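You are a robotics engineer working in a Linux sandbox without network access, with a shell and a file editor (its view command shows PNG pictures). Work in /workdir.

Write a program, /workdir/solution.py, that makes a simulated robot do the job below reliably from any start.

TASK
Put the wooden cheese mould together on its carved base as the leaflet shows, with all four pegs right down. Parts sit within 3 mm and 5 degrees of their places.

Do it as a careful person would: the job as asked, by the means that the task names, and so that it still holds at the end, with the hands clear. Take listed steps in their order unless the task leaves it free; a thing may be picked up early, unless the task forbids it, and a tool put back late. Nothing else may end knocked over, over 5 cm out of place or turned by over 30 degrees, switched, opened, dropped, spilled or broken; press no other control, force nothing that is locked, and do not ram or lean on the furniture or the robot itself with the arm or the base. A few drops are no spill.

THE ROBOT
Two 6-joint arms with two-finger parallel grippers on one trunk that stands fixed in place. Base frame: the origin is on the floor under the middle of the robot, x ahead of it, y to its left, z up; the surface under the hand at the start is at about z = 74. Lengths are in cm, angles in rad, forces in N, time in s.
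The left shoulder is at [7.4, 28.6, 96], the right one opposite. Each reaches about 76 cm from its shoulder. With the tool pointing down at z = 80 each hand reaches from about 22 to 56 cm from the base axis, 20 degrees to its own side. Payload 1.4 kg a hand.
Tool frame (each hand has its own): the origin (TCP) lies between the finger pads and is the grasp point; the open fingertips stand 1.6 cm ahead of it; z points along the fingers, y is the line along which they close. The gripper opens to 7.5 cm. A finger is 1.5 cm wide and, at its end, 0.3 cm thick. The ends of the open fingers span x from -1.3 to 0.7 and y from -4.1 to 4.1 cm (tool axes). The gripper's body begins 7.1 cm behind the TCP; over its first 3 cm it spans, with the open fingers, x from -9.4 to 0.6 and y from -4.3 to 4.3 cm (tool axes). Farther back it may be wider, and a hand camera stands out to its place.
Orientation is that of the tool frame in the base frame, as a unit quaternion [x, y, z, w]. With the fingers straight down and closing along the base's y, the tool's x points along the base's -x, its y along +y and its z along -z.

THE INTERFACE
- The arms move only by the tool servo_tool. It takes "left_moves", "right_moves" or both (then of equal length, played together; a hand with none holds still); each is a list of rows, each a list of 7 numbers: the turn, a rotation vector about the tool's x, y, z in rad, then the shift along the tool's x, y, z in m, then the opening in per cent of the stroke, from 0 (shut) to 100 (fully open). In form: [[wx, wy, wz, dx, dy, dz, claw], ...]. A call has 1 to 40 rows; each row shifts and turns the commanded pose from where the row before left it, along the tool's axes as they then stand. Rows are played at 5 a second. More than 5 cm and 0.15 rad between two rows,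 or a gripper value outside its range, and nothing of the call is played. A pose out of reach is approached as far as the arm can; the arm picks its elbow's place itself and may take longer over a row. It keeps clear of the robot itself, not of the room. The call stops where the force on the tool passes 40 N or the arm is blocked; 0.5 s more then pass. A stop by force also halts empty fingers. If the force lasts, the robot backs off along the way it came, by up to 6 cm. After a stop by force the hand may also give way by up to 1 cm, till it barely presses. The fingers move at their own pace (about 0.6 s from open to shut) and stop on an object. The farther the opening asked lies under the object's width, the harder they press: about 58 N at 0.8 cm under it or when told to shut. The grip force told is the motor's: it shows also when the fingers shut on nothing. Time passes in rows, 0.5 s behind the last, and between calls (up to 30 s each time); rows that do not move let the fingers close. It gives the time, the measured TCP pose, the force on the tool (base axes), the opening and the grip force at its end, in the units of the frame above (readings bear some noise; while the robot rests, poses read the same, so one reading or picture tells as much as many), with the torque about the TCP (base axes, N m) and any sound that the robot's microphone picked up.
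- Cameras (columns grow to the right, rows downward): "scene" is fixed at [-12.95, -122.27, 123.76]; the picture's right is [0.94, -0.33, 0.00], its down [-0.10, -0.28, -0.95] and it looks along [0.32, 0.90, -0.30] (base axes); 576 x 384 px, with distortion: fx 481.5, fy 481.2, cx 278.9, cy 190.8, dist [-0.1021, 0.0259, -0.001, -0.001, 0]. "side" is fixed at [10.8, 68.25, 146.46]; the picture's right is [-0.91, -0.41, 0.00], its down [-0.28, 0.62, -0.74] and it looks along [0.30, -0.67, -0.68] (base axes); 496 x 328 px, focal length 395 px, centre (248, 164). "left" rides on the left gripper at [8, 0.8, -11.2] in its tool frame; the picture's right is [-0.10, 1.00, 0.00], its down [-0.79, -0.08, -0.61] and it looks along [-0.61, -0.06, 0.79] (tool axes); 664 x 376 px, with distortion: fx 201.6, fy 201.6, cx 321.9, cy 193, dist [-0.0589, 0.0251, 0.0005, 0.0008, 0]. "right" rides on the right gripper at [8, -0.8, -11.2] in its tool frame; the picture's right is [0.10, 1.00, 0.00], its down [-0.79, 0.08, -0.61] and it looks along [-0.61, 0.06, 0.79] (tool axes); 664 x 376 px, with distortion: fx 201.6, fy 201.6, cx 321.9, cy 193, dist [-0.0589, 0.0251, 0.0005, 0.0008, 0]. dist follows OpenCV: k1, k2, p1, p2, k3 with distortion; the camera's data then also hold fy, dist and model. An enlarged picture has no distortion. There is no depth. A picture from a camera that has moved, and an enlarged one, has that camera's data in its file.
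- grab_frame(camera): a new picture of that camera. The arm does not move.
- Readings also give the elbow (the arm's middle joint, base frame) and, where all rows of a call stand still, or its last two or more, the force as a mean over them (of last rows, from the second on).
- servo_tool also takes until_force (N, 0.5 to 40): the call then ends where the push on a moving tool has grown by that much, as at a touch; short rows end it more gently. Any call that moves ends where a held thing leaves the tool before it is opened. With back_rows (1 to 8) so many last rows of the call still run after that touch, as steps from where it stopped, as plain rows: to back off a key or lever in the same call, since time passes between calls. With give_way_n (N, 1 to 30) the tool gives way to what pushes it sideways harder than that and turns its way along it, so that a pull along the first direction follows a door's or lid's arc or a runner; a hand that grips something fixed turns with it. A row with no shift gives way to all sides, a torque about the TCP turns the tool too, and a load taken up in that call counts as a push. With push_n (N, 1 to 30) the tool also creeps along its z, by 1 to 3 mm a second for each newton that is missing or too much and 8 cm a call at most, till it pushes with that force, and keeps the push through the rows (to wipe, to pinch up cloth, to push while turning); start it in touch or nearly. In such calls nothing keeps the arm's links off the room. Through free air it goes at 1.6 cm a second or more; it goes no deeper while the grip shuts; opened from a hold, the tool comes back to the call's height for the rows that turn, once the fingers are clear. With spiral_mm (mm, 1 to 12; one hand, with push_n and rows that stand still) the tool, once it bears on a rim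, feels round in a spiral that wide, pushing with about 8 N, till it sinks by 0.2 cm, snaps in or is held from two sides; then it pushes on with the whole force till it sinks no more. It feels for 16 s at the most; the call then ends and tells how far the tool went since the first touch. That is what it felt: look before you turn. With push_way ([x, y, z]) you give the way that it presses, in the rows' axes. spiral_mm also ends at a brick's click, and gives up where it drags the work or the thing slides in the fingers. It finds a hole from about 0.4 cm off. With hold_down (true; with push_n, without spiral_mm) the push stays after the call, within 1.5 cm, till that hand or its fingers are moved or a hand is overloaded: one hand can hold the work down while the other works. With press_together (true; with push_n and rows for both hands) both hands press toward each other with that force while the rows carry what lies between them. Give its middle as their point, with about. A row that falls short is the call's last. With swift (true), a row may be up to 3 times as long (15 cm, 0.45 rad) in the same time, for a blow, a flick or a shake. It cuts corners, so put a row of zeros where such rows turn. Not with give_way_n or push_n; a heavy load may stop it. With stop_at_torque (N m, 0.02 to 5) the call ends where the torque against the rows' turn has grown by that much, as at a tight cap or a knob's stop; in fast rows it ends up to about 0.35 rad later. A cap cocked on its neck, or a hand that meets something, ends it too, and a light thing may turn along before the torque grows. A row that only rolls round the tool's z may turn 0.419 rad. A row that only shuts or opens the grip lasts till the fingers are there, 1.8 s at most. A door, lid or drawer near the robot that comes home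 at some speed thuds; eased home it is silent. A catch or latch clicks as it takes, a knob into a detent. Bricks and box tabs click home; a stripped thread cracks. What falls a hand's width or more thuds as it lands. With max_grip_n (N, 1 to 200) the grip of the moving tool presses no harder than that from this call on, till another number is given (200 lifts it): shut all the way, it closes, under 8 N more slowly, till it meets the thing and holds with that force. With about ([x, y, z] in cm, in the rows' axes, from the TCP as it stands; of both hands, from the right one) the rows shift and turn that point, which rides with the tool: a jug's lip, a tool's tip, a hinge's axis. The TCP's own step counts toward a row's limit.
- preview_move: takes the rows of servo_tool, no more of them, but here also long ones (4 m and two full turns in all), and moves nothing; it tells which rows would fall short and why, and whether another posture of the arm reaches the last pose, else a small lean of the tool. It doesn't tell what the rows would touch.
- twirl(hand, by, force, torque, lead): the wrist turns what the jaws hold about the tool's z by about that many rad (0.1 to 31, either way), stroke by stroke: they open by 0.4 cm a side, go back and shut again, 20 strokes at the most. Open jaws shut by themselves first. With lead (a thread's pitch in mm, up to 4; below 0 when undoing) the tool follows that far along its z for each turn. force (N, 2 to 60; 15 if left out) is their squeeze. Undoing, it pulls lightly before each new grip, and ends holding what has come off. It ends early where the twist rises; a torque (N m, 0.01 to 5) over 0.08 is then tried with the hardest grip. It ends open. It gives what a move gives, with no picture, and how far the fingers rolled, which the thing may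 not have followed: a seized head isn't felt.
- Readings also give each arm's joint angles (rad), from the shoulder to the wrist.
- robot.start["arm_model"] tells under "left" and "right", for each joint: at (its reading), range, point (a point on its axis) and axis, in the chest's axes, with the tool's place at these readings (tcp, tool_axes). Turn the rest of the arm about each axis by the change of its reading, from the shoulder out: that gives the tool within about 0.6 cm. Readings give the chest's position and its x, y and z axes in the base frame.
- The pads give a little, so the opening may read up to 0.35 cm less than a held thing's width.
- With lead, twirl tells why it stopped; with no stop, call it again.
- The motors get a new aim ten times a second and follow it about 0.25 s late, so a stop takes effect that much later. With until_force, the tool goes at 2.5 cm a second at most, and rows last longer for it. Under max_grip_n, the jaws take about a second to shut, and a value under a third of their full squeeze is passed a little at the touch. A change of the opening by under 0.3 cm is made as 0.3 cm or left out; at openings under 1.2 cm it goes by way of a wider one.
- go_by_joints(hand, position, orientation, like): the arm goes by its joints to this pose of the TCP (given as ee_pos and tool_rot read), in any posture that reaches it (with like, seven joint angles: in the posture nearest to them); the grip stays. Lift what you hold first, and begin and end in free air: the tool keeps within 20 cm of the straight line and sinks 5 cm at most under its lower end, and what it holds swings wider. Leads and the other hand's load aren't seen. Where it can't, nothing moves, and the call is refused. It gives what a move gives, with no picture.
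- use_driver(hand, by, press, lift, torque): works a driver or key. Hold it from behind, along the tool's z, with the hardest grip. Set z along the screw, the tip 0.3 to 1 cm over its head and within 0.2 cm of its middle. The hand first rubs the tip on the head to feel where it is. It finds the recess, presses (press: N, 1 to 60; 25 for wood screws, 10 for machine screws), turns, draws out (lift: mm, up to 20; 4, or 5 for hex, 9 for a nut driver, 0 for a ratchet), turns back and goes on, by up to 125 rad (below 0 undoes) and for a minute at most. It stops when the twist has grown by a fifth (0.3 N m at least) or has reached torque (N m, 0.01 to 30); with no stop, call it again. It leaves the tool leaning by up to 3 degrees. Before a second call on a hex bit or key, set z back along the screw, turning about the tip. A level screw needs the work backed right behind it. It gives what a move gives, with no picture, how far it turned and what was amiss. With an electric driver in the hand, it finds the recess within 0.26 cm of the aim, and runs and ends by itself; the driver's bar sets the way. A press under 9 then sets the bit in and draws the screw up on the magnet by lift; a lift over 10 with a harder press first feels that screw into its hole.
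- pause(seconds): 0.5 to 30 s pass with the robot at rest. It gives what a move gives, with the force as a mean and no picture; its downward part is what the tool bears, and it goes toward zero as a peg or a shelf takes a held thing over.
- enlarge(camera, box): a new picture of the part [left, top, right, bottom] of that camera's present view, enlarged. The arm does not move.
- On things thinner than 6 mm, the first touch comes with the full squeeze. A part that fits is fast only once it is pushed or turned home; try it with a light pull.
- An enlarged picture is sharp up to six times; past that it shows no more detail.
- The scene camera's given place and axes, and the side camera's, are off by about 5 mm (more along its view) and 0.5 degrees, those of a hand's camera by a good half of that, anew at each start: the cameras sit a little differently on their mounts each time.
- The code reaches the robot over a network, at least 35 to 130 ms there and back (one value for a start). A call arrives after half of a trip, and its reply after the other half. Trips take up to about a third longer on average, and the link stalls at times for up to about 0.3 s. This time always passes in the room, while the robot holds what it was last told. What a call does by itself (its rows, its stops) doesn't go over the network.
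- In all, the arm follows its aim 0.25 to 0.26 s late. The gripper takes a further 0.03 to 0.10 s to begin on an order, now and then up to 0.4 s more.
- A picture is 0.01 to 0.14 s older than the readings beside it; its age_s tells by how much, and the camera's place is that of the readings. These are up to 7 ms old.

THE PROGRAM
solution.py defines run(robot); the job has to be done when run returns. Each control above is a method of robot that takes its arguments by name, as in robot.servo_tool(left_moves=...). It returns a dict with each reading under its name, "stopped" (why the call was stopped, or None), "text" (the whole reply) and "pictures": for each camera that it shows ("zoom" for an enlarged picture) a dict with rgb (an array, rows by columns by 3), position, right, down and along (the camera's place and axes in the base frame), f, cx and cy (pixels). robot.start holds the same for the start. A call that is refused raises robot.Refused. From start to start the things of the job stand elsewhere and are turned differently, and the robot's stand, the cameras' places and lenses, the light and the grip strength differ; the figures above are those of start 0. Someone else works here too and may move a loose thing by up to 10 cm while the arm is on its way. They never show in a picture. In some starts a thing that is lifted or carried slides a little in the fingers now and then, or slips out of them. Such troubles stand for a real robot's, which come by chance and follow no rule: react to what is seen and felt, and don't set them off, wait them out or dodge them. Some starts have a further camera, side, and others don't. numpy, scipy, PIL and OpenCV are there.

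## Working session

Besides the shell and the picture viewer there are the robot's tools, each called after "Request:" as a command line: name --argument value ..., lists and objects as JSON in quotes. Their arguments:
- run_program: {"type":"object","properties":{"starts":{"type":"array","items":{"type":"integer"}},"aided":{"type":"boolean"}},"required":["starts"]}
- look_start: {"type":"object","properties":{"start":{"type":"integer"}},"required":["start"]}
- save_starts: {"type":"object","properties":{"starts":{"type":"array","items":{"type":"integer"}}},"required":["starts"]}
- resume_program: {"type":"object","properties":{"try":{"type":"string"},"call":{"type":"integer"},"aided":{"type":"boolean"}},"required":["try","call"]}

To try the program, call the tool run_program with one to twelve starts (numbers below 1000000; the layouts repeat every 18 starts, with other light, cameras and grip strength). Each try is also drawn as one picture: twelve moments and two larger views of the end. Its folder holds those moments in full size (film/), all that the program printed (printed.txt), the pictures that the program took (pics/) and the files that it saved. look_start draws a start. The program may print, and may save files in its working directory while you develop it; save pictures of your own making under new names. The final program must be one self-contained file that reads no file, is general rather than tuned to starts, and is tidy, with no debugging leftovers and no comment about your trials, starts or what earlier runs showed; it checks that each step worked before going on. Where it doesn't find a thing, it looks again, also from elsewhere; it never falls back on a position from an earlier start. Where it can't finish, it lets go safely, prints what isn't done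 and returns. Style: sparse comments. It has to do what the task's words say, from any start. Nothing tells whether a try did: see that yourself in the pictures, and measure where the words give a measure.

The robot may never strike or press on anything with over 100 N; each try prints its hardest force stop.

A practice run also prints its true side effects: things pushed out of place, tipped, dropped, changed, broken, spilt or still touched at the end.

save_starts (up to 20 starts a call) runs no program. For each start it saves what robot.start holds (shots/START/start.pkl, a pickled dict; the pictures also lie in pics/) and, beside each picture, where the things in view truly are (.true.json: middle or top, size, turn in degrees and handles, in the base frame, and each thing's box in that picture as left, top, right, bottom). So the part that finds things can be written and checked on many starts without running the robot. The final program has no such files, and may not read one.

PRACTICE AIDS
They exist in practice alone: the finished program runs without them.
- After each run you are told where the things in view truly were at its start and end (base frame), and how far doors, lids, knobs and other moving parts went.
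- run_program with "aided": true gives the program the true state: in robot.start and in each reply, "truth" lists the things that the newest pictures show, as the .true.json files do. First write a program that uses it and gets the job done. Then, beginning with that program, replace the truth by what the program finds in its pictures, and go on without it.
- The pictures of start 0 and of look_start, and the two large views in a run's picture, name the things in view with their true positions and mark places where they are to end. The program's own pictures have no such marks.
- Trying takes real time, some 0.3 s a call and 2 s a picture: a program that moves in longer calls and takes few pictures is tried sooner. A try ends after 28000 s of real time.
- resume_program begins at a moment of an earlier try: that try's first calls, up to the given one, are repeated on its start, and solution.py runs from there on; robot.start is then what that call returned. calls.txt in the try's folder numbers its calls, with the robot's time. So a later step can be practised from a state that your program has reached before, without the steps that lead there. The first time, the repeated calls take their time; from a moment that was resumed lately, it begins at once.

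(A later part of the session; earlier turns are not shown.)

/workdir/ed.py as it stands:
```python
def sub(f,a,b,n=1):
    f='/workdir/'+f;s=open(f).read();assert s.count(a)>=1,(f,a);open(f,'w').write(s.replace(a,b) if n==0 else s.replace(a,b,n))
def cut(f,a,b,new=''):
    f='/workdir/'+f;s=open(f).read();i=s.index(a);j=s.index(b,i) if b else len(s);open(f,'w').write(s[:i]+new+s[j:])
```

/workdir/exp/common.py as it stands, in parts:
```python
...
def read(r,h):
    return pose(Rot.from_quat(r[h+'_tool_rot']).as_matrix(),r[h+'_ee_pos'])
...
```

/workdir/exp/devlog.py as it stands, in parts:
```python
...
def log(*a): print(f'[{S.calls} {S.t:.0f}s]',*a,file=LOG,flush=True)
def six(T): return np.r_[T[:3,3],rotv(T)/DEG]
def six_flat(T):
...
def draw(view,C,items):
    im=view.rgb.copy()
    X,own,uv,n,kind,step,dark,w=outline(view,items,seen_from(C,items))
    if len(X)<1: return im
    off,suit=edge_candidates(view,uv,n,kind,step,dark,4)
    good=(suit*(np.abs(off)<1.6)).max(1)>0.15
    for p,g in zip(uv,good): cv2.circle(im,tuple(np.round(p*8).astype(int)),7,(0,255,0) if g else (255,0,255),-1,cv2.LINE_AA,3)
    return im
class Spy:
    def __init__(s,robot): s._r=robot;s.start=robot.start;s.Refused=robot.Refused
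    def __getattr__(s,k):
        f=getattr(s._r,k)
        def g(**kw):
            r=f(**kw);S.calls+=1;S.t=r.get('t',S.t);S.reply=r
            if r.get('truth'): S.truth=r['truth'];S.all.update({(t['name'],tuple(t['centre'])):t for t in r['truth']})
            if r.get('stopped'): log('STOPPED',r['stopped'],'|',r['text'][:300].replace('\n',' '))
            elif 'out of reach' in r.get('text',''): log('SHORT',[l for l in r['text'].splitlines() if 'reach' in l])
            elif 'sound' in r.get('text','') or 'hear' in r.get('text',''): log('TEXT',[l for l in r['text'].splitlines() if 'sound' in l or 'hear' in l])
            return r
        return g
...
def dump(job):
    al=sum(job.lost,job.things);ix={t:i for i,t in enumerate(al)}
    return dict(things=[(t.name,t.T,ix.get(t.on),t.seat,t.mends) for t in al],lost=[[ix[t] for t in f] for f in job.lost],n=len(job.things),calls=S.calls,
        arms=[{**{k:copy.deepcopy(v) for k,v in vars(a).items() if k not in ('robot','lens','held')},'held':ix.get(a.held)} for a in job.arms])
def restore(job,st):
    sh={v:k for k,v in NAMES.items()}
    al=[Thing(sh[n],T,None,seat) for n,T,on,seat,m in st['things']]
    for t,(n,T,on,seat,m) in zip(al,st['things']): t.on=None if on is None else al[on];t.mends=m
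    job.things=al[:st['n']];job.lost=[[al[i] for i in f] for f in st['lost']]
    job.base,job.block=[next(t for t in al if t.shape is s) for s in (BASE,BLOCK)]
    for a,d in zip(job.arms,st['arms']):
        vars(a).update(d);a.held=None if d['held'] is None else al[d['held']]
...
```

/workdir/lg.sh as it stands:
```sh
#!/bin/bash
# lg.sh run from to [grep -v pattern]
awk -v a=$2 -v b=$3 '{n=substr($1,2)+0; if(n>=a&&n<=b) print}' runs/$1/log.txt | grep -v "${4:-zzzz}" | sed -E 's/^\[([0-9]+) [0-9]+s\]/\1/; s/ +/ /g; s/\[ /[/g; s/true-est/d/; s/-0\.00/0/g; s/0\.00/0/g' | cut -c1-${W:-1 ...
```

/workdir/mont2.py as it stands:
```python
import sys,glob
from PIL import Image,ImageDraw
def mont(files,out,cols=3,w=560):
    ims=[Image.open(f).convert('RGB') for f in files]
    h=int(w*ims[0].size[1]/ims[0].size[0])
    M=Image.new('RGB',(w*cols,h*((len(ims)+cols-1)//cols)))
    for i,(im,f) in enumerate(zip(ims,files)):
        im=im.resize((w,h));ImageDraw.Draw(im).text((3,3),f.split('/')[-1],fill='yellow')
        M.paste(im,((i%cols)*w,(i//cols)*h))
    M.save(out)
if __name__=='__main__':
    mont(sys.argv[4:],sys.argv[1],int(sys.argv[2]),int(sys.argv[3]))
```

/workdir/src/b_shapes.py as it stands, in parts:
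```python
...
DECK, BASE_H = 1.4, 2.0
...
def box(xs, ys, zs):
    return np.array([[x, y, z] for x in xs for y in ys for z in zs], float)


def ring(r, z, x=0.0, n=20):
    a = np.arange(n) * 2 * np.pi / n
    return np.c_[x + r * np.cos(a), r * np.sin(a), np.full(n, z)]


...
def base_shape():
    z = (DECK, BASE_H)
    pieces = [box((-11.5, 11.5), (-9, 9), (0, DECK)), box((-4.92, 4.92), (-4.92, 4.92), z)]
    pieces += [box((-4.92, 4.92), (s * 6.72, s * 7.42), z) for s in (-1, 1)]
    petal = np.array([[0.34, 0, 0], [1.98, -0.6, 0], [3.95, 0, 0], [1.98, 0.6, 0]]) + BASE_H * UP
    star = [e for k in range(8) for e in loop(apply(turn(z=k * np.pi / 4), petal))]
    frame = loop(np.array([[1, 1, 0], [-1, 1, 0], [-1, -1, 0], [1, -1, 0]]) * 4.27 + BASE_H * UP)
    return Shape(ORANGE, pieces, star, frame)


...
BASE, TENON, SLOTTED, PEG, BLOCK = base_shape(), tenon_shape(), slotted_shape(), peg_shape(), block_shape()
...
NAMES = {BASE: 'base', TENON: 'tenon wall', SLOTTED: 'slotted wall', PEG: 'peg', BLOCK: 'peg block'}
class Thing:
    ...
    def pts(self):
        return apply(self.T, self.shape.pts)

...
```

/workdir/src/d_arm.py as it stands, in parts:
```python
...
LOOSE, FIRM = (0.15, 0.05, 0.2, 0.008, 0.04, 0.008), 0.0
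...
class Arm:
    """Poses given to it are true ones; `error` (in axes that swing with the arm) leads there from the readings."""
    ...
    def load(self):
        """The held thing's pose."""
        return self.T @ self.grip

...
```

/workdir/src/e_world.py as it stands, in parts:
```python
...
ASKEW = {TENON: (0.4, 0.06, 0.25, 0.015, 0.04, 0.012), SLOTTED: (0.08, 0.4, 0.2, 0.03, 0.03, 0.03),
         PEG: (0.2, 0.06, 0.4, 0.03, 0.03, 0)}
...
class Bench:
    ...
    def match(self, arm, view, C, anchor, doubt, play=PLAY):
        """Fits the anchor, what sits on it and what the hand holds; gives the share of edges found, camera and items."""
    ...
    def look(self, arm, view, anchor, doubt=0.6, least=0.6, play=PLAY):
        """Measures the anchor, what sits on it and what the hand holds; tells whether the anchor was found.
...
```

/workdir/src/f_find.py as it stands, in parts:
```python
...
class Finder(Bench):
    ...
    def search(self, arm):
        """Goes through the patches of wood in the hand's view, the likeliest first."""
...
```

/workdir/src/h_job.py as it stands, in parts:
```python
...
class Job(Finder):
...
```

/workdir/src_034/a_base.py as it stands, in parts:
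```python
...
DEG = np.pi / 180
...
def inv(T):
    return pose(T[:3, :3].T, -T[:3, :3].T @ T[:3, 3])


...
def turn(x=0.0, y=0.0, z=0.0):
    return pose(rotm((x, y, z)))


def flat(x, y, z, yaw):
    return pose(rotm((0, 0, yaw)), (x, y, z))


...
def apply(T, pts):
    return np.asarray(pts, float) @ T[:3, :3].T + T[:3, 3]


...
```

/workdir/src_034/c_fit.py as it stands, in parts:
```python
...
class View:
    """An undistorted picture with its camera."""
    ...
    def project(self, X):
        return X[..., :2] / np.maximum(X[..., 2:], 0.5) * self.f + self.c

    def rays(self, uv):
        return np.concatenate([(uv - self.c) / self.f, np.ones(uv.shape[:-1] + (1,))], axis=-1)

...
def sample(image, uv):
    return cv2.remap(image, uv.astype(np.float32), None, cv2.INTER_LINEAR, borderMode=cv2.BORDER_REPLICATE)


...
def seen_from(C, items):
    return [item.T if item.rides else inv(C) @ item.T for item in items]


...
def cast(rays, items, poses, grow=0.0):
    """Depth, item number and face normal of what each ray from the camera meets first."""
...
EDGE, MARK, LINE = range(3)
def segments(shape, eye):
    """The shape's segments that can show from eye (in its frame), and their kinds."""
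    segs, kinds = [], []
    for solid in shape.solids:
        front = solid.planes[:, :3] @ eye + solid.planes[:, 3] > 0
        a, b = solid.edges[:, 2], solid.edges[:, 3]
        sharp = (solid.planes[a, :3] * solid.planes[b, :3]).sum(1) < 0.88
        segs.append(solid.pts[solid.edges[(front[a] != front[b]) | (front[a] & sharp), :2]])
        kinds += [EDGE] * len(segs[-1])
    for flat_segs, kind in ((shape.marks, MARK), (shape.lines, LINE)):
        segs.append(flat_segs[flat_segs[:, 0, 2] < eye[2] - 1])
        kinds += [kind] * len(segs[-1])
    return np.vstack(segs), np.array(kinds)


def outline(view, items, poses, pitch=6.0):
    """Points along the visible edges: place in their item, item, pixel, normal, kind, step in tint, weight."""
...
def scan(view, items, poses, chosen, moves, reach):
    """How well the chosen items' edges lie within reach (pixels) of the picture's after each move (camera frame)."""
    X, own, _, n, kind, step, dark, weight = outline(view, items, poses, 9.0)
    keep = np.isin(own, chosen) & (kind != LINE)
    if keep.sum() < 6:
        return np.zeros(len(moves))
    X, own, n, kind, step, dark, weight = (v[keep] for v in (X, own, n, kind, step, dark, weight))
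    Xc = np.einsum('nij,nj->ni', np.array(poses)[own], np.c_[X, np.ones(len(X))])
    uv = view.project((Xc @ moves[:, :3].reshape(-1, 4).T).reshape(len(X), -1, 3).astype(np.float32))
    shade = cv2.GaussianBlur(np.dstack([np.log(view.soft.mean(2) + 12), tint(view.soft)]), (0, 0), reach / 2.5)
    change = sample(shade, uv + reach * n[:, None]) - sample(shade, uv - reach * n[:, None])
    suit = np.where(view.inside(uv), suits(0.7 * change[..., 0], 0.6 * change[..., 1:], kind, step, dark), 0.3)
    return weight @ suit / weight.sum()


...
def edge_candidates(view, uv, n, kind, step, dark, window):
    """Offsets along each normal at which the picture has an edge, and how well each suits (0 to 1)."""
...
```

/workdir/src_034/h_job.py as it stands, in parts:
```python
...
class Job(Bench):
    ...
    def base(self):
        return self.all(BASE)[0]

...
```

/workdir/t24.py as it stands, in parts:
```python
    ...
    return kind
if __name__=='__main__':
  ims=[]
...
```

View /workdir/v/m.jpg

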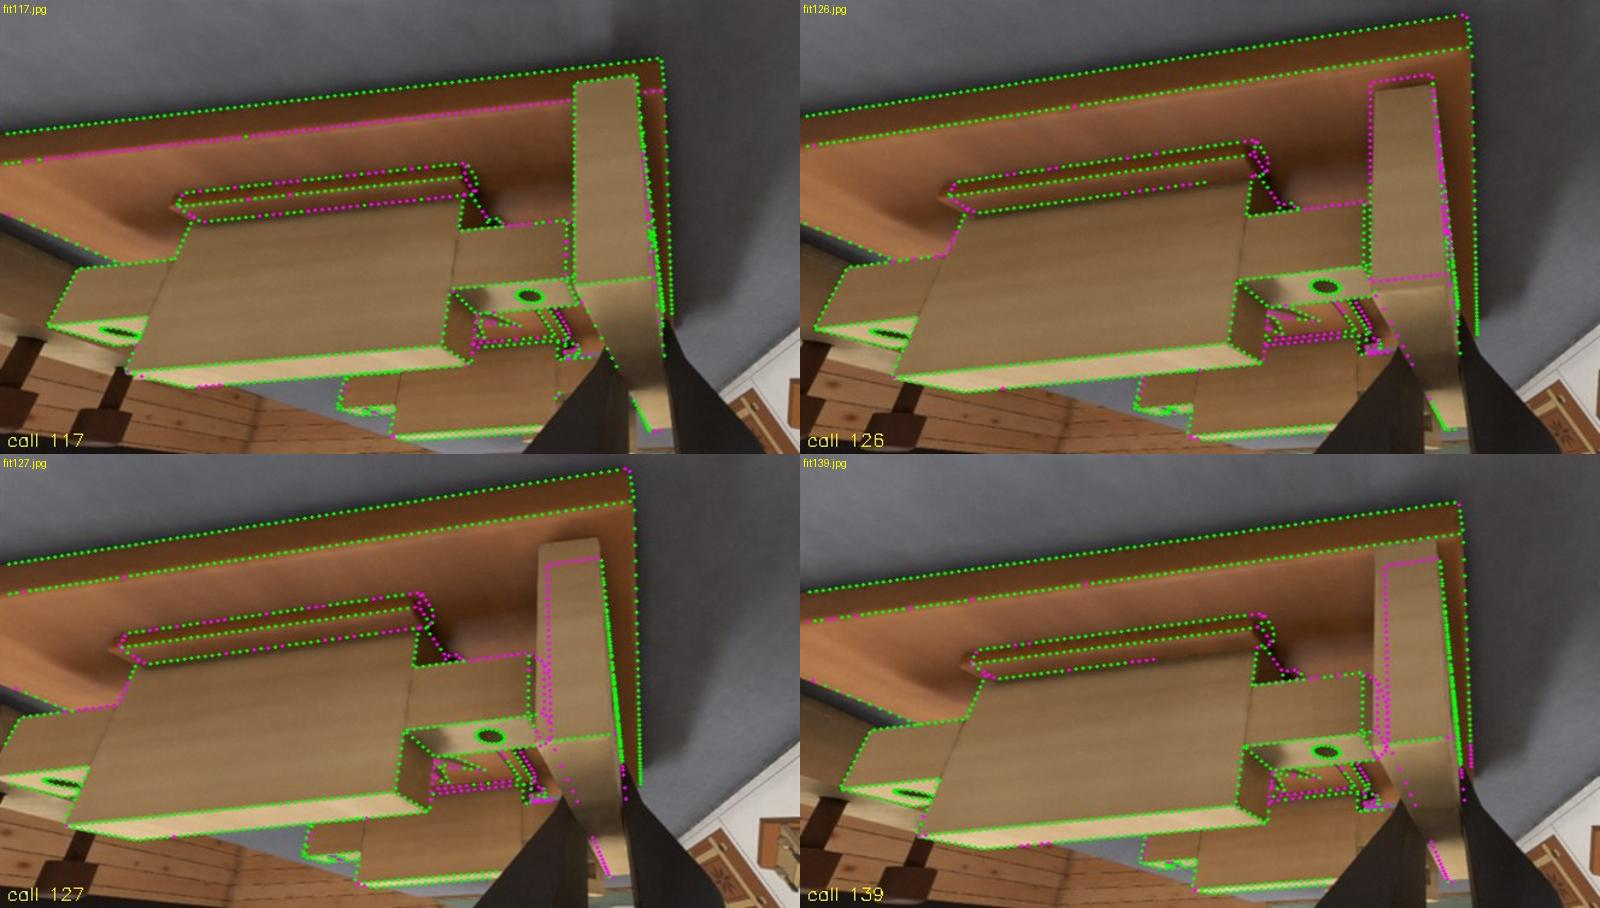

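```bash
cd /workdir && ls runs/039_start43/pics | sed -n '1,6p'; ls runs/039_start43/pics | grep -E '^12[0-9]_'; W=150 ./lg.sh 039_start43 115 127 'HELD' | grep -E "look|tenon"; cat t26.py | head -30; cat dev.py | head -30
```

```text
000_left.json
000_left.png
000_right.json
000_right.png
000_scene.json
000_scene.png
120_zoom.json
120_zoom.png
124_zoom.json
124_zoom.png
129_zoom.json
129_zoom.png
115 look left base 0.87 [47.11 4.14 9.17] err [-0.28] [-0.12 0.44] f 304 
115 tenon 0.85 [-0.29 5.77 1.39 0.27 0.26 -0.07] d [-0.03 0 0.01]
115 tenon 0.84 [-0.22 -5.82 1.41 -0.10 0.16 0.21] d [-0.11 -0.03 -0.01]
117 look left base 0.79 [47.02 3.46 8.30] err [0.20] [1.10 -0.02] f 309 
117 tenon 0.86 [-0.48 5.87 1.54 0.90 -0.40 0.50] d [0.09 -0.04 -0.14]
117 tenon 0.90 [-0.81 -5.81 1.34 0.05 -0.46 0.08] d [0 -0.03 0.06]
123 look left base 0.80 [47.04 3.50 8.22] err [0.25] [1.51 0] f 308 
123 tenon 0.81 [-0.47 5.89 1.60 1.40 -0.70 0.63] d [0.11 -0.03 -0.20]
123 tenon 0.76 [-0.82 -5.83 1.30 0.31 -0.64 0.17] d [0.02 -0.01 0.11]
126 look left base 0.82 [47.12 3.53 8.11] err [0.30] [1.99 -0.06] f 305 
126 tenon 0.83 [-0.47 5.93 1.65 1.76 -1.10 0.89] d [0.12 -0.06 -0.25]
126 tenon 0.80 [-0.80 -5.83 1.25 0.51 -0.98 0.17] d [0.02 0.01 0.15]
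127 look left base 0.80 [47.10 3.52 8.26] err [0.23] [1.73 0.13] f 301 
127 tenon 0.80 [-0.47 5.91 1.63 1.60 -0.75 0.68] d [0.11 -0.04 -0.23]
127 tenon 0.82 [-0.83 -5.83 1.27 0.34 -0.73 0.18] d [0.04 0 0.13]
127 look left base 0.78 [47.09 3.53 8.29] err [0.22] [1.67 0.18] f 301 
127 tenon 0.77 [-0.47 5.91 1.62 1.57 -0.67 0.63] d [0.10 -0.04 -0.22]
127 tenon 0.80 [-0.82 -5.82 1.27 0.25 -0.64 0.11] d [0.02 -0.01 0.13]
import re,glob,numpy as np,collections
np.set_printoptions(precision=2,suppress=True,linewidth=200)
D=collections.defaultdict(list)
for f in glob.glob('runs/034_*/log.txt')+glob.glob('runs/033_*/log.txt'):
    if re.search(r'034_start(2|6|9)/',f): continue
    rel=False;fresh=False
    for l in open(f):
        if '>> release' in l: rel=True;fresh=False
        elif 'look' in l: fresh=rel;rel=False
        m=re.search(r'\]\s+(tenon|slott|peg) (\d\.\d\d) \[(.*?)\] true-est \[(.*?)\]',l)
        if m and float(m[2])>0.6:
            D[m[1],fresh].append(np.array(m[4].split(),float))
for k,v in sorted(D.items()):
    v=np.array(v);print(k,len(v),'mean',v.mean(0),'p50',np.percentile(abs(v),50,axis=0),'p90',np.percentile(abs(v),90,axis=0),'p99',np.percentile(abs(v),99,axis=0))
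import pickle,sys,json,glob
exec(open('/workdir/src/a_base.py').read())
exec(open('/workdir/exp/common.py').read())
from scipy.optimize import least_squares
from scipy.ndimage import map_coordinates
def proj(p,Xc): return np.c_[Xc[:,0]/Xc[:,2]*p['f']+p['cx'],Xc[:,1]/Xc[:,2]*p['f']+p['cy']]
def pnp(p,X,uv):
    K=np.array([[p['f'],0,p['cx']],[0,p['f'],p['cy']],[0,0,1]])
    ok,r,t=cv2.solvePnP(np.array(X,float),np.array(uv,float),K,None,flags=cv2.SOLVEPNP_SQPNP)
    r,t=cv2.solvePnPRefineLM(np.array(X,float),np.array(uv,float),K,None,r,t)
    return pose(rotm(r),t.ravel())
def rect(p,T,o,ax,ay,ru,rv,s=50):
    u=np.arange(ru[0],ru[1],1/s);v=np.arange(rv[1],rv[0],-1/s)
    U,V=np.meshgrid(u,v)
    X=np.array(o)+U.reshape(-1,1)*np.array(ax)+V.reshape(-1,1)*np.array(ay)
    uv=proj(p,apply(T,X)).astype(np.float32)
    im=cv2.remap(np.ascontiguousarray(p['rgb']),uv[:,0].reshape(U.shape),uv[:,1].reshape(U.shape),cv2.INTER_CUBIC)
    for a in range(int(np.ceil(ru[0])),int(ru[1])+1):
        x=int(round((a-ru[0])*s));cv2.line(im,(x,0),(x,12),(0,0,255),1);cv2.putText(im,str(a),(x+2,24),0,.4,(0,0,255))
    for a in range(int(np.ceil(rv[0])),int(rv[1])+1):
        y=int(round((rv[1]-a)*s));cv2.line(im,(0,y),(12,y),(0,0,255),1);cv2.putText(im,str(a),(14,y+4),0,.4,(0,0,255))
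    return im
def save(f,im): cv2.imwrite(f,np.ascontiguousarray(im[...,::-1]))
def start(s): return pickle.load(open(f'/workdir/shots/{s}/start.pkl','rb'))
def ray(p,uv):
    K=np.array([[p['f'],0,p['cx']],[0,p.get('fy',p['f']),p['cy']],[0,0,1]])
    n=cv2.undistortPoints(np.array([[uv]],float),K,np.array(p.get('dist',[0]*5),float))[0,0]
    C=campose(p);d=C[:3,:3]@np.r_[n,1];return C[:3,3],d/np.linalg.norm(d)
def tri(rays):
    A=sum(np.eye(3)-np.outer(d,d) for o,d in rays);b=sum((np.eye(3)-np.outer(d,d))@o for o,d in rays)
```

```bash
cd /workdir && cat > off.py <<'EOF'
import pickle,json,glob,sys,types
from PIL import Image
exec(''.join(open(f).read() for f in sorted(glob.glob('/workdir/src/*.py'))))
_s=open('/workdir/exp/devlog.py').read()
exec(_s[_s.index('def six('):_s.index('class Spy')]);exec(_s[_s.index('def restore('):_s.index('STATES=')])
np.set_printoptions(precision=2,suppress=True,linewidth=200,floatmode='fixed')
def states(run):
    f=open(f'/workdir/runs/{run}/states.pkl','rb');o=[]
    while True:
        try: o.append(pickle.load(f))
        except EOFError: return o
def pic(fn):
    p=json.load(open(fn[:-4]+'.json'));p['rgb']=np.array(Image.open(fn).convert('RGB'));return p
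def pics(run): return sorted(glob.glob(f'/workdir/runs/{run}/pics/*_zoom.png'),key=lambda f:int(f.split('/')[-1].split('_')[0]))
def job_of(run,st):
    j=Job.__new__(Job);j.arms=[]
    for n in ('left','right'):
        a=Arm.__new__(Arm);a.lens=View(pic(f'/workdir/runs/{run}/pics/000_{n}.png'));j.arms.append(a)
    restore(j,st);return j
def zoom_at(run,call):
    L=[l.split() for l in open(f'/workdir/runs/{run}/calls.txt') if l[0].isdigit()]
    k=sum(1 for l in L[:call] if l[-1]=='enlarge');return View(pic(pics(run)[k-1]))
def look_at(run,call,n=0):
    tag,st=[x for x in states(run) if x[1]['calls']==call and x[0][0]=='look'][n]
    j=job_of(run,st);return j,j.arms[tag[1]=='right'],zoom_at(run,call),j.things[tag[2]],tag[3]
EOF
python3 - <<'EOF'
exec(open('/workdir/off.py').read())
j,arm,view,anchor,a=look_at('039_start43',117)
print(view.size,view.f)
im=cv2.resize(view.rgb,None,fx=2.4,fy=2.4,interpolation=cv2.INTER_CUBIC)
im=(255*(im/255)**0.65).astype(np.uint8)
cv2.imwrite('/workdir/v/m.jpg',im[...,::-1])
EOF
```

```text
[664 377] 309.6
```

View /workdir/v/m.jpg

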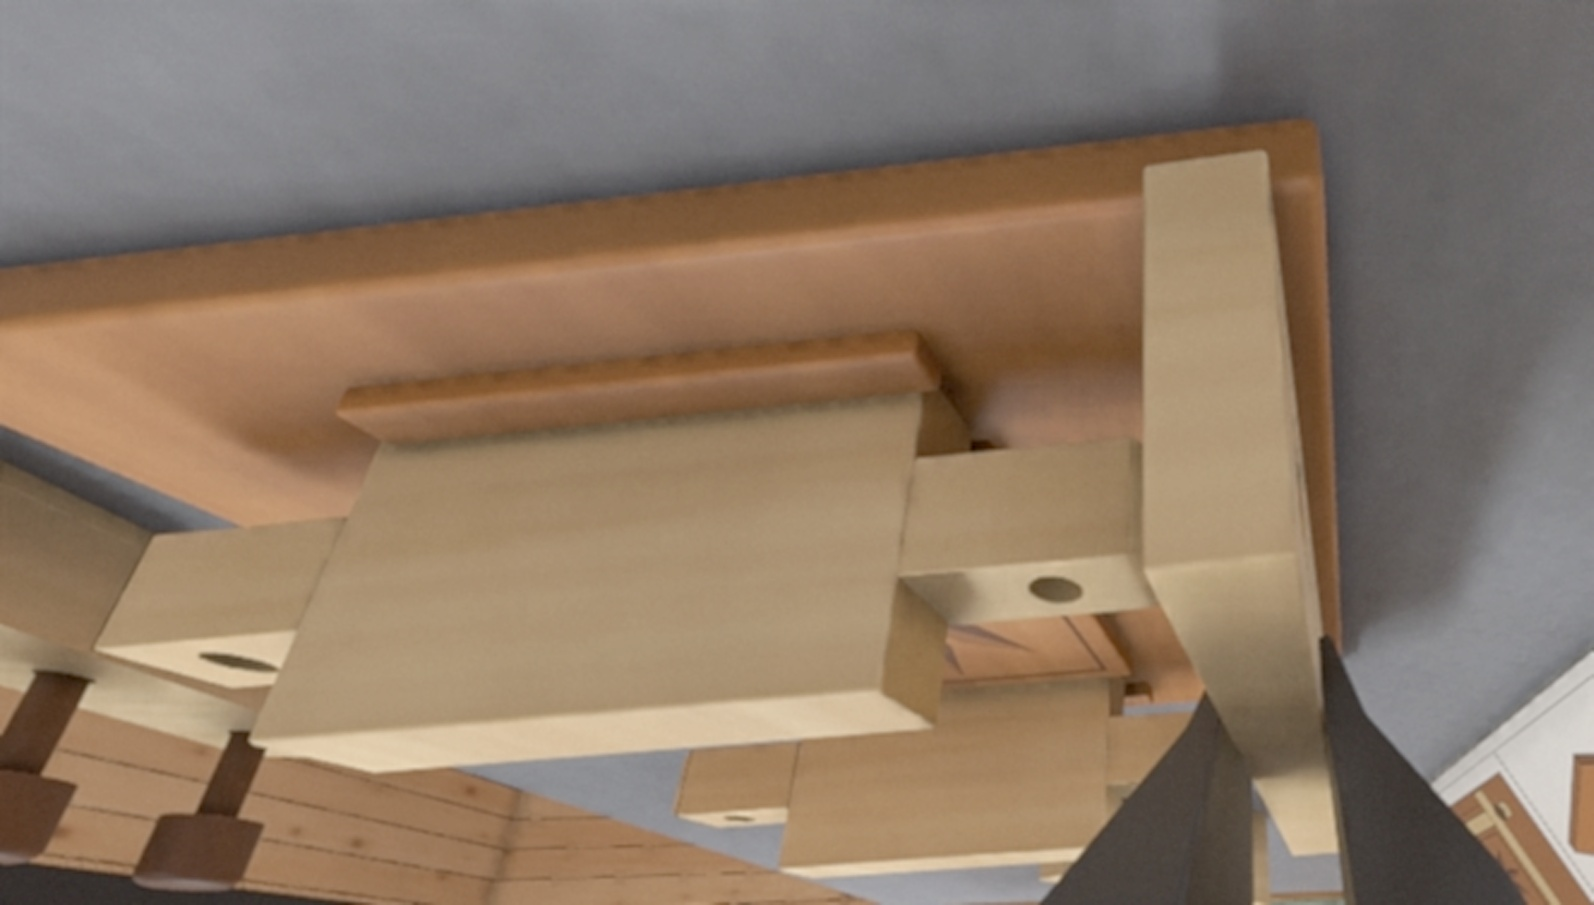

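```bash
cd /workdir && cat > bench_mk.py <<'EOF'
exec(open('/workdir/off.py').read())
import re,random
random.seed(1);D=[]
for run in sorted(glob.glob('runs/039_*')):
    run=run[5:];S=[x for x in states(run) if x[0][0]=='look'];L=open(f'runs/{run}/log.txt').read().splitlines()
    idx=[i for i,l in enumerate(L) if re.match(r'\[\d+ \d+s\] look ',l)]
    assert len(idx)==len(S),(run,len(idx),len(S))
    calls=[l.split() for l in open(f'runs/{run}/calls.txt') if l[0].isdigit()];P=pics(run)
    bad=min([int(l.split()[0][1:]) for l in L if 'TROUBLE' in l and 'slipped' not in l]+[9999])
    got=[];seen=set()
    for (tag,st),i in zip(S,idx):
        c=st['calls']
        if ' base ' not in L[i] or 'FAILED' in L[i] or c>=bad-3 or c in seen: continue
        seen.add(c);tr=[]
        for m in L[i+1:i+12]:
            g=re.search(r'\]\s+(HELD)?\s+(tenon|slott|peg) (\S+) \[(.*?)\] true-est \[(.*?)\]',m)
            if not g: break
            v=np.array(g[4].split(),float);T=flat(*v[:3],v[5]*DEG)@turn(*(v[3:5]*DEG))
            tr.append((g[2],bool(g[1]),apply(T,(0,0,3.5 if g[2]=='peg' else 3))+np.array(g[5].split(),float)))
        if tr: got.append((run,c,tag,st,P[sum(1 for l in calls[:c] if l[-1]=='enlarge')-1],tr))
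    D+=random.sample(got,min(len(got),26))+[g for g in got if run.endswith('43') and g[1] in (117,123,131,139)]
pickle.dump(D,open('bench.pkl','wb'));print(len(D))
EOF
python3 bench_mk.py && cat > bench.py <<'EOF'
exec(open('/workdir/off.py').read())
import multiprocessing as mp,collections,os
cv2.setNumThreads(1)
D=pickle.load(open('/workdir/bench.pkl','rb'))
def one(d,reps=3):
    run,c,tag,st,fn,tr=d;j=job_of(run,st);arm=j.arms[tag[1]=='right'];view=View(pic(fn))
    if arm.held: arm.slack=LOOSE
    ok=j.look(arm,view,j.base,*tag[3][:1],**({'play':ASKEW} if tag[4] else {}))
    for _ in range(reps-1): j.look(arm,view,j.base,**({'play':ASKEW} if tag[4] else {}))
    sh,C,items=j.match(arm,view,arm.camera,j.base,0.6)
    o=[]
    for t in j.things:
        if (t is arm.held or t.on is j.base) and t.share>0.6:
            mid=apply(inv(j.base.T)@t.T,(0,0,t.shape.pts[:,2].max()/2))
            c_=[p for n,h,p in tr if n==t.name[:5]]
            if c_:
                e=min(c_,key=lambda p:np.linalg.norm(p-mid))-mid
                if np.linalg.norm(e)<2: o.append((('H' if t is arm.held else 'I' if len(tag[3]) and tag[3][0]>2 and not arm.held or tag[4] else ' ')+t.name[:5],e,t.share))
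    return run,c,sh,o
def report(R):
    G=collections.defaultdict(list)
    for run,c,sh,o in R:
        for k,e,s in o: G[k].append([*e,s])
    print('share %.3f p5 %.3f'%(np.mean([r[2] for r in R]),np.percentile([r[2] for r in R],5)))
    for k,v in sorted(G.items()):
        v=np.array(v);n=np.linalg.norm(v[:,:3],axis=1)
        print(f'{k:7s}{len(v):4d} mean',v[:,:3].mean(0),'rms',np.sqrt((v[:,:3]**2).mean(0)),'norm50/90/max',np.percentile(n,[50,90,100]),'sh %.2f'%v[:,3].mean())
if __name__=='__main__':
    for code in sys.argv[1:] or ['']:
        exec(code)
        with mp.Pool(2) as p: R=p.map(one,D,8)
        print('==',code[:100]);report(R);pickle.dump(R,open('/workdir/R.pkl','wb'))
EOF
export OMP_NUM_THREADS=1 OPENBLAS_NUM_THREADS=1; time python3 bench.py
```

```text
296
== 
share 0.901 p5 0.802
 peg     72 mean [-0.06  0.04  0.03] rms [0.14 0.09 0.14] norm50/90/max [0.14 0.35 0.62] sh 0.96
 slott  219 mean [0.01 0.01 0.02] rms [0.09 0.07 0.06] norm50/90/max [0.08 0.15 0.64] sh 0.94
 tenon  383 mean [0.02 0.00 0.01] rms [0.12 0.05 0.10] norm50/90/max [0.10 0.28 0.78] sh 0.91
Hpeg     88 mean [-0.01  0.01 -0.02] rms [0.11 0.07 0.14] norm50/90/max [0.13 0.27 0.65] sh 0.95
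Hslott   87 mean [ 0.01 -0.11 -0.32] rms [0.07 0.31 0.54] norm50/90/max [0.22 1.25 1.49] sh 0.95
Htenon   60 mean [ 0.04  0.01 -0.00] rms [0.07 0.09 0.10] norm50/90/max [0.13 0.18 0.52] sh 0.97
Ipeg     44 mean [-0.05  0.03  0.03] rms [0.11 0.09 0.11] norm50/90/max [0.17 0.26 0.36] sh 0.97
Islott   61 mean [-0.01  0.00  0.00] rms [0.07 0.07 0.01] norm50/90/max [0.07 0.15 0.20] sh 0.92
Itenon   80 mean [-0.02 -0.00 -0.05] rms [0.08 0.04 0.07] norm50/90/max [0.10 0.16 0.25] sh 0.89
real	2m6.297s
user	3m58.846s
sys	0m8.915s
```

```bash
cd /workdir && cat > /tmp/p2.py <<'EOF'
import sys; sys.path.insert(0,'/workdir')
from ed import *
sub('src/b_shapes.py','''def ring(r, z''','''def bevelled(xs, ys, zs, c):
    pts = box(xs, ys, zs)
    return np.vstack([pts - c * np.sign(pts - pts.mean(0)) * (1 - axis) for axis in np.eye(3)])


def ring(r, z''')
sub('src/b_shapes.py','[box((-11.5, 11.5), (-9, 9), (0, DECK)),','[bevelled((-11.5, 11.5), (-9, 9), (0, DECK), 0.13),')
sub('src/c_fit.py','.sum(1) < 0.88\n','.sum(1) < 0.55\n')
EOF
python3 /tmp/p2.py; cat > resid.py <<'EOF'
exec(open('/workdir/bench.py').read().split("if __name__")[0])
def res(d):
    run,c,tag,st,fn,tr=d;j=job_of(run,st);arm=j.arms[tag[1]=='right'];view=View(pic(fn))
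    if arm.held: arm.slack=LOOSE
    j.look(arm,view,j.base,*tag[3][:1]);sh,C,items=j.match(arm,view,arm.camera,j.base,0.6)
    poses=seen_from(C,items)
    X,own,uv,n,kind,step,dark,w=outline(view,items,poses)
    off,suit=edge_candidates(view,uv,n,kind,step,dark,5)
    k=(suit*np.exp(-.5*(off/3)**2)).argmax(1);off=off[range(len(k)),k];suit=suit[range(len(k)),k]
    Xc=np.einsum('nij,nj->ni',np.array(poses)[own],np.c_[X,np.ones(len(X))])
    dep,who,_=(v.reshape(2,len(uv),*v.shape[1:]) for v in cast(view.rays(np.vstack([uv-1.5*n,uv+1.5*n])),items,poses))
    o=[]
    for i in range(len(X)):
        if suit[i]<.2 or kind[i]!=EDGE: continue
        s=items[own[i]].shape;x=np.abs(X[i]);far=np.abs(dep[:,i]-Xc[i,2])
        sil=far.max()>0.35 and far.min()<.35;sg=1 if far[1]>far[0] else -1
        if s is BASE:
            part='slab' if x[0]>11 or x[1]>8.5 else 'rail' if x[1]>6.5 else 'square'
            e=('x' if x[0]>(11 if part=='slab' else 4.9) else '')+('y' if x[1]>8.5 or part!='slab' and min(abs(x[1]-np.array([4.92,6.72,7.42])))<.02 else '')
            z='bot' if x[2]<.15 else 'top' if x[2]>(1.25 if part=='slab' else 1.98) else 'foot' if part!='slab' and x[2]<1.42 else 'v'
            if part=='slab' and z=='bot': sil=True;sg=1 if who[1,i]<0 else -1
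            key=(part,e,z)
        elif s is PEG: key=('peg','shaft' if x[2]<5.15 else 'under' if x[2]<5.25 else 'side' if x[2]<6.75 else 'top')
        else: key=(NAMES[s][:5],'top' if x[2]>5.98 else 'bot' if x[2]<.02 else 'mid','end' if x[0]>8.55 or s is TENON and abs(x[0]-5)<.02 else '')
        if sil: o.append((key,sg*off[i]*Xc[i,2]/view.f,sg*off[i]))
    return o
for code in sys.argv[1:] or ['']:
    exec(code)
    with mp.Pool(2) as p: R=p.map(res,D[::2],8)
    G=collections.defaultdict(list)
    for o in R:
        for k,a,b in o: G[k].append((a,b))
    for k,v in sorted(G.items()):
        v=np.array(v)
        if len(v)>150: print(k,len(v),'cm %.3f px %.2f sd %.2f'%(np.median(v[:,0]),np.median(v[:,1]),v[:,1].std()))
EOF
export OMP_NUM_THREADS=1 OPENBLAS_NUM_THREADS=1; python3 bench.py; python3 resid.py
```

```text
== 
share 0.908 p5 0.831
 peg     71 mean [-0.05  0.03  0.07] rms [0.14 0.08 0.12] norm50/90/max [0.12 0.33 0.57] sh 0.95
 slott  218 mean [0.01 0.00 0.03] rms [0.09 0.07 0.06] norm50/90/max [0.08 0.15 0.65] sh 0.94
 tenon  383 mean [0.02 0.01 0.04] rms [0.10 0.05 0.07] norm50/90/max [0.09 0.17 0.78] sh 0.92
Hpeg     88 mean [0.01 0.01 0.05] rms [0.11 0.07 0.14] norm50/90/max [0.15 0.25 0.55] sh 0.95
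Hslott   87 mean [-0.01 -0.07 -0.25] rms [0.08 0.22 0.42] norm50/90/max [0.21 0.97 1.22] sh 0.95
Htenon   60 mean [0.02 0.01 0.02] rms [0.06 0.06 0.09] norm50/90/max [0.10 0.15 0.43] sh 0.98
Ipeg     44 mean [-0.04  0.03  0.09] rms [0.11 0.09 0.13] norm50/90/max [0.17 0.28 0.41] sh 0.97
Islott   61 mean [-0.01  0.00  0.01] rms [0.06 0.07 0.02] norm50/90/max [0.07 0.16 0.21] sh 0.93
Itenon   80 mean [-0.01  0.00  0.01] rms [0.08 0.04 0.03] norm50/90/max [0.07 0.13 0.27] sh 0.92
('peg', 'shaft') 1034 cm -0.007 px -0.17 sd 0.92
('peg', 'side') 202 cm 0.005 px 0.11 sd 0.47
('peg', 'top') 1185 cm -0.001 px -0.02 sd 0.39
('peg', 'under') 832 cm -0.000 px -0.01 sd 1.02
('rail', 'x', 'top') 177 cm 0.001 px 0.02 sd 1.62
('rail', 'y', 'foot') 832 cm 0.014 px 0.27 sd 1.01
('rail', 'y', 'top') 2304 cm 0.045 px 0.83 sd 1.50
('slab', 'x', 'bot') 1532 cm 0.001 px 0.02 sd 0.27
('slab', 'x', 'top') 3726 cm 0.003 px 0.05 sd 0.24
('slab', 'xy', 'bot') 187 cm -0.005 px -0.11 sd 0.51
('slab', 'xy', 'top') 503 cm -0.006 px -0.11 sd 0.44
('slab', 'xy', 'v') 268 cm 0.001 px 0.01 sd 0.59
('slab', 'y', 'bot') 4076 cm -0.003 px -0.08 sd 0.35
('slab', 'y', 'top') 4006 cm 0.003 px 0.06 sd 0.27
('slott', 'bot', '') 701 cm 0.004 px 0.10 sd 0.65
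('slott', 'bot', 'end') 224 cm -0.001 px -0.02 sd 0.72
('slott', 'mid', '') 1005 cm 0.018 px 0.38 sd 1.47
('slott', 'mid', 'end') 3129 cm 0.001 px 0.01 sd 0.82
('slott', 'top', '') 8225 cm -0.005 px -0.10 sd 0.61
('slott', 'top', 'end') 869 cm 0.003 px 0.09 sd 0.72
('square', 'x', 'foot') 230 cm 0.113 px 1.65 sd 1.67
('square', 'x', 'top') 1063 cm -0.017 px -0.22 sd 1.87
('square', 'y', 'top') 612 cm 0.004 px 0.05 sd 1.73
('tenon', 'bot', '') 427 cm 0.003 px 0.05 sd 0.75
('tenon', 'mid', '') 5008 cm -0.003 px -0.06 sd 0.62
('tenon', 'mid', 'end') 4996 cm 0.001 px 0.02 sd 0.92
('tenon', 'top', '') 6231 cm -0.005 px -0.11 sd 0.40
('tenon', 'top', 'end') 629 cm 0.006 px 0.13 sd 0.62
```

```bash
cd /workdir && cat > worst.py <<'EOF'
exec(open('/workdir/bench.py').read().split("if __name__")[0])
R=pickle.load(open('R.pkl','rb'))
W=sorted([(np.linalg.norm(e),i,e) for i,(run,c,sh,o) in enumerate(R) for k,e,s in o if k==sys.argv[1]],key=lambda x:-x[0])
seen=set();ims=[]
for n,i,e in W[:40]:
    run,c,tag,st,fn,tr=D[i]
    if run in seen: continue
    seen.add(run);j=job_of(run,st);arm=j.arms[tag[1]=='right'];view=View(pic(fn))
    if arm.held: arm.slack=LOOSE
    for _ in range(3): j.look(arm,view,j.base)
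    sh,C,items=j.match(arm,view,arm.camera,j.base,0.6);print(run,c,e,'%.2f'%sh,arm.mount[:3,3],six(inv(arm.grip))[:3] if arm.held else '')
    cv2.imwrite(f'v/w{len(ims)}.jpg',draw(view,C,items)[...,::-1]);ims.append(0)
    if len(ims)==4: break
EOF
python3 worst.py Hslott; python3 mont2.py v/m.jpg 2 800 v/w[0-3].jpg
```

```text
039_start43 147 [-0.13 -0.56 -1.08] 0.82 [  7.91   1.08 -11.54] [-1.85 -0.18  3.86]
039_start42 179 [ 0.16 -0.05 -0.62] 0.92 [  7.73   1.22 -11.07] [-0.06 -0.09  4.45]
039_start41 120 [ 0.10  0.17 -0.54] 0.89 [  8.04   0.91 -11.14] [-1.66 -0.07  4.46]
039_start44 275 [-0.05  0.08 -0.46] 0.85 [  8.01   1.04 -11.45] [ 0.00 -0.04  4.61]
```

View /workdir/v/m.jpg

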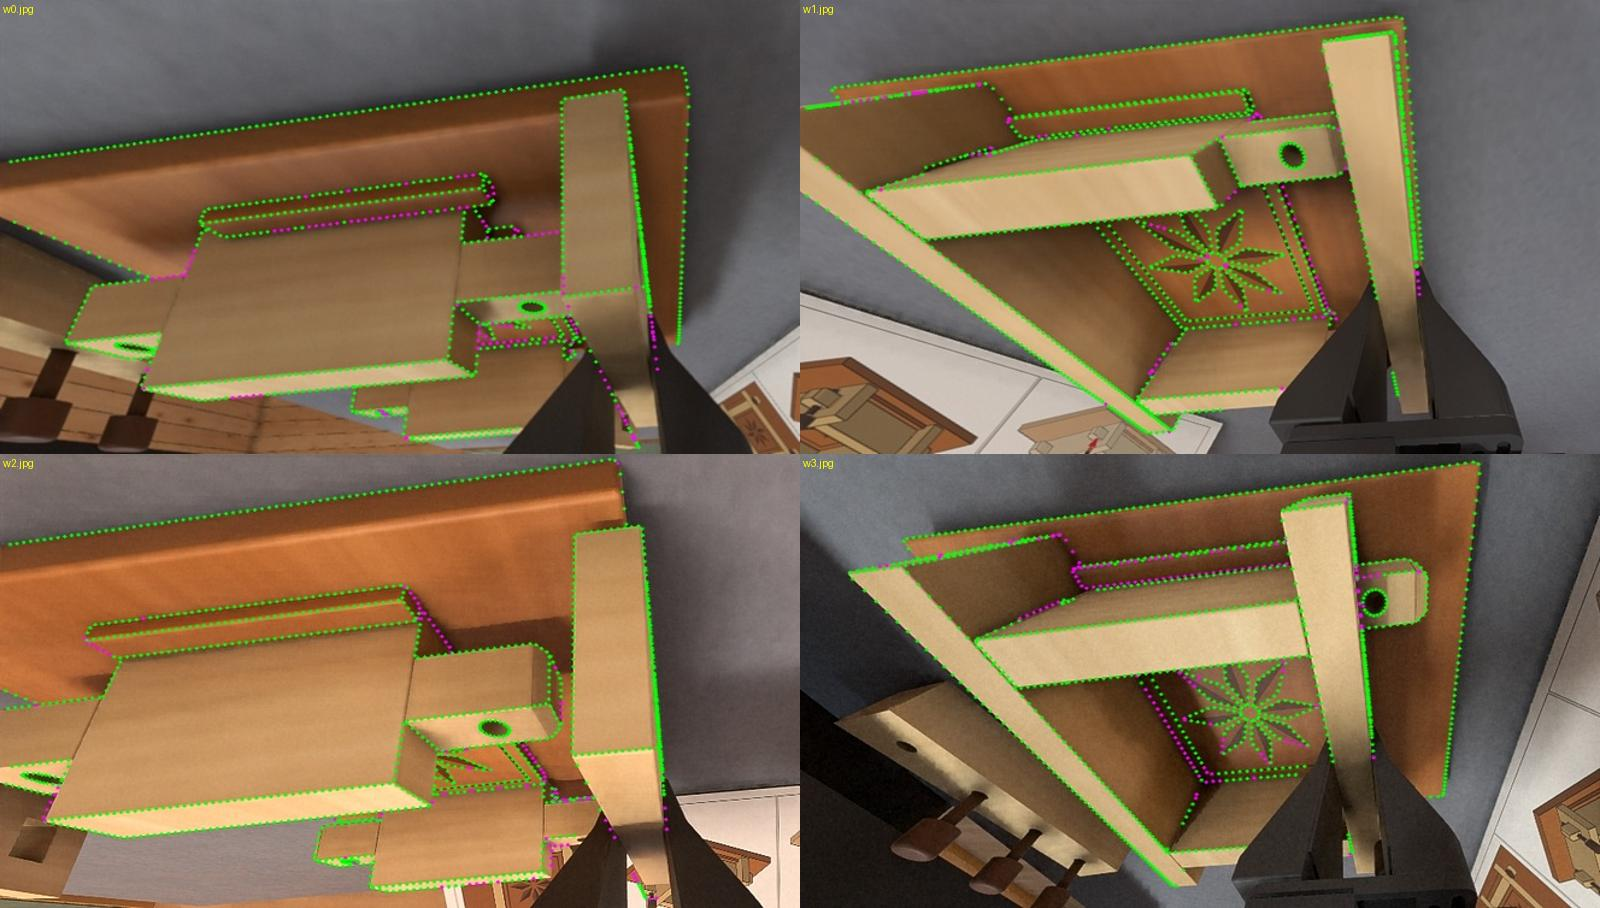

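```bash
cd /workdir && cat > /tmp/v.py <<'EOF'
exec(open('/workdir/bench.py').read().split("if __name__")[0])
n=0
for d in D:
    run,c,tag,st,fn,tr=d
    if len(tr)==1 and tr[0][1] and run[-2:] in ('36','42','44','45'):
        j=job_of(run,st);arm=j.arms[tag[1]=='right'];view=View(pic(fn))
        j.look(arm,view,j.base);sh,C,items=j.match(arm,view,arm.camera,j.base,0.6)
        cam=apply(inv(j.base.T),C[:3,3])
        if cam[2]>19 or run in globals().get('seen',[]): continue
        seen=globals().get('seen',[])+[run]
        k=4;p=view.project(apply(inv(C)@j.base.T,(np.sign(cam[0])*4,-np.sign(cam[1])*5.5,2)));x0,y0=(np.clip(p-(100,56),0,view.size-(200,112))).astype(int)
        im=cv2.resize(view.rgb[y0:y0+112,x0:x0+200],None,fx=k,fy=k,interpolation=cv2.INTER_CUBIC);im=(255*(im/255)**0.7).astype(np.uint8)
        X,own,uv,*_=outline(view,items,seen_from(C,items),4)
        for q in uv[own==j.things.index(j.base)]: cv2.circle(im,tuple(np.round(((q-(x0,y0)+.5)*k-.5)*8).astype(int)),10,(0,255,0),-1,cv2.LINE_AA,3)
        print(run,c,cam,view.f);cv2.imwrite(f'v/w{n}.jpg',im[...,::-1]);n+=1
EOF
python3 /tmp/v.py; python3 mont2.py v/m.jpg 2 800 v/w[0-3].jpg
```

```text
039_start36 53 [-9.80  5.79 16.72] 286.9
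039_start42 52 [-11.85   5.99  16.33] 286.7
039_start44 50 [-8.93  5.68 18.04] 289.1
039_start45 61 [-16.83  -7.08  12.51] 308.0
```

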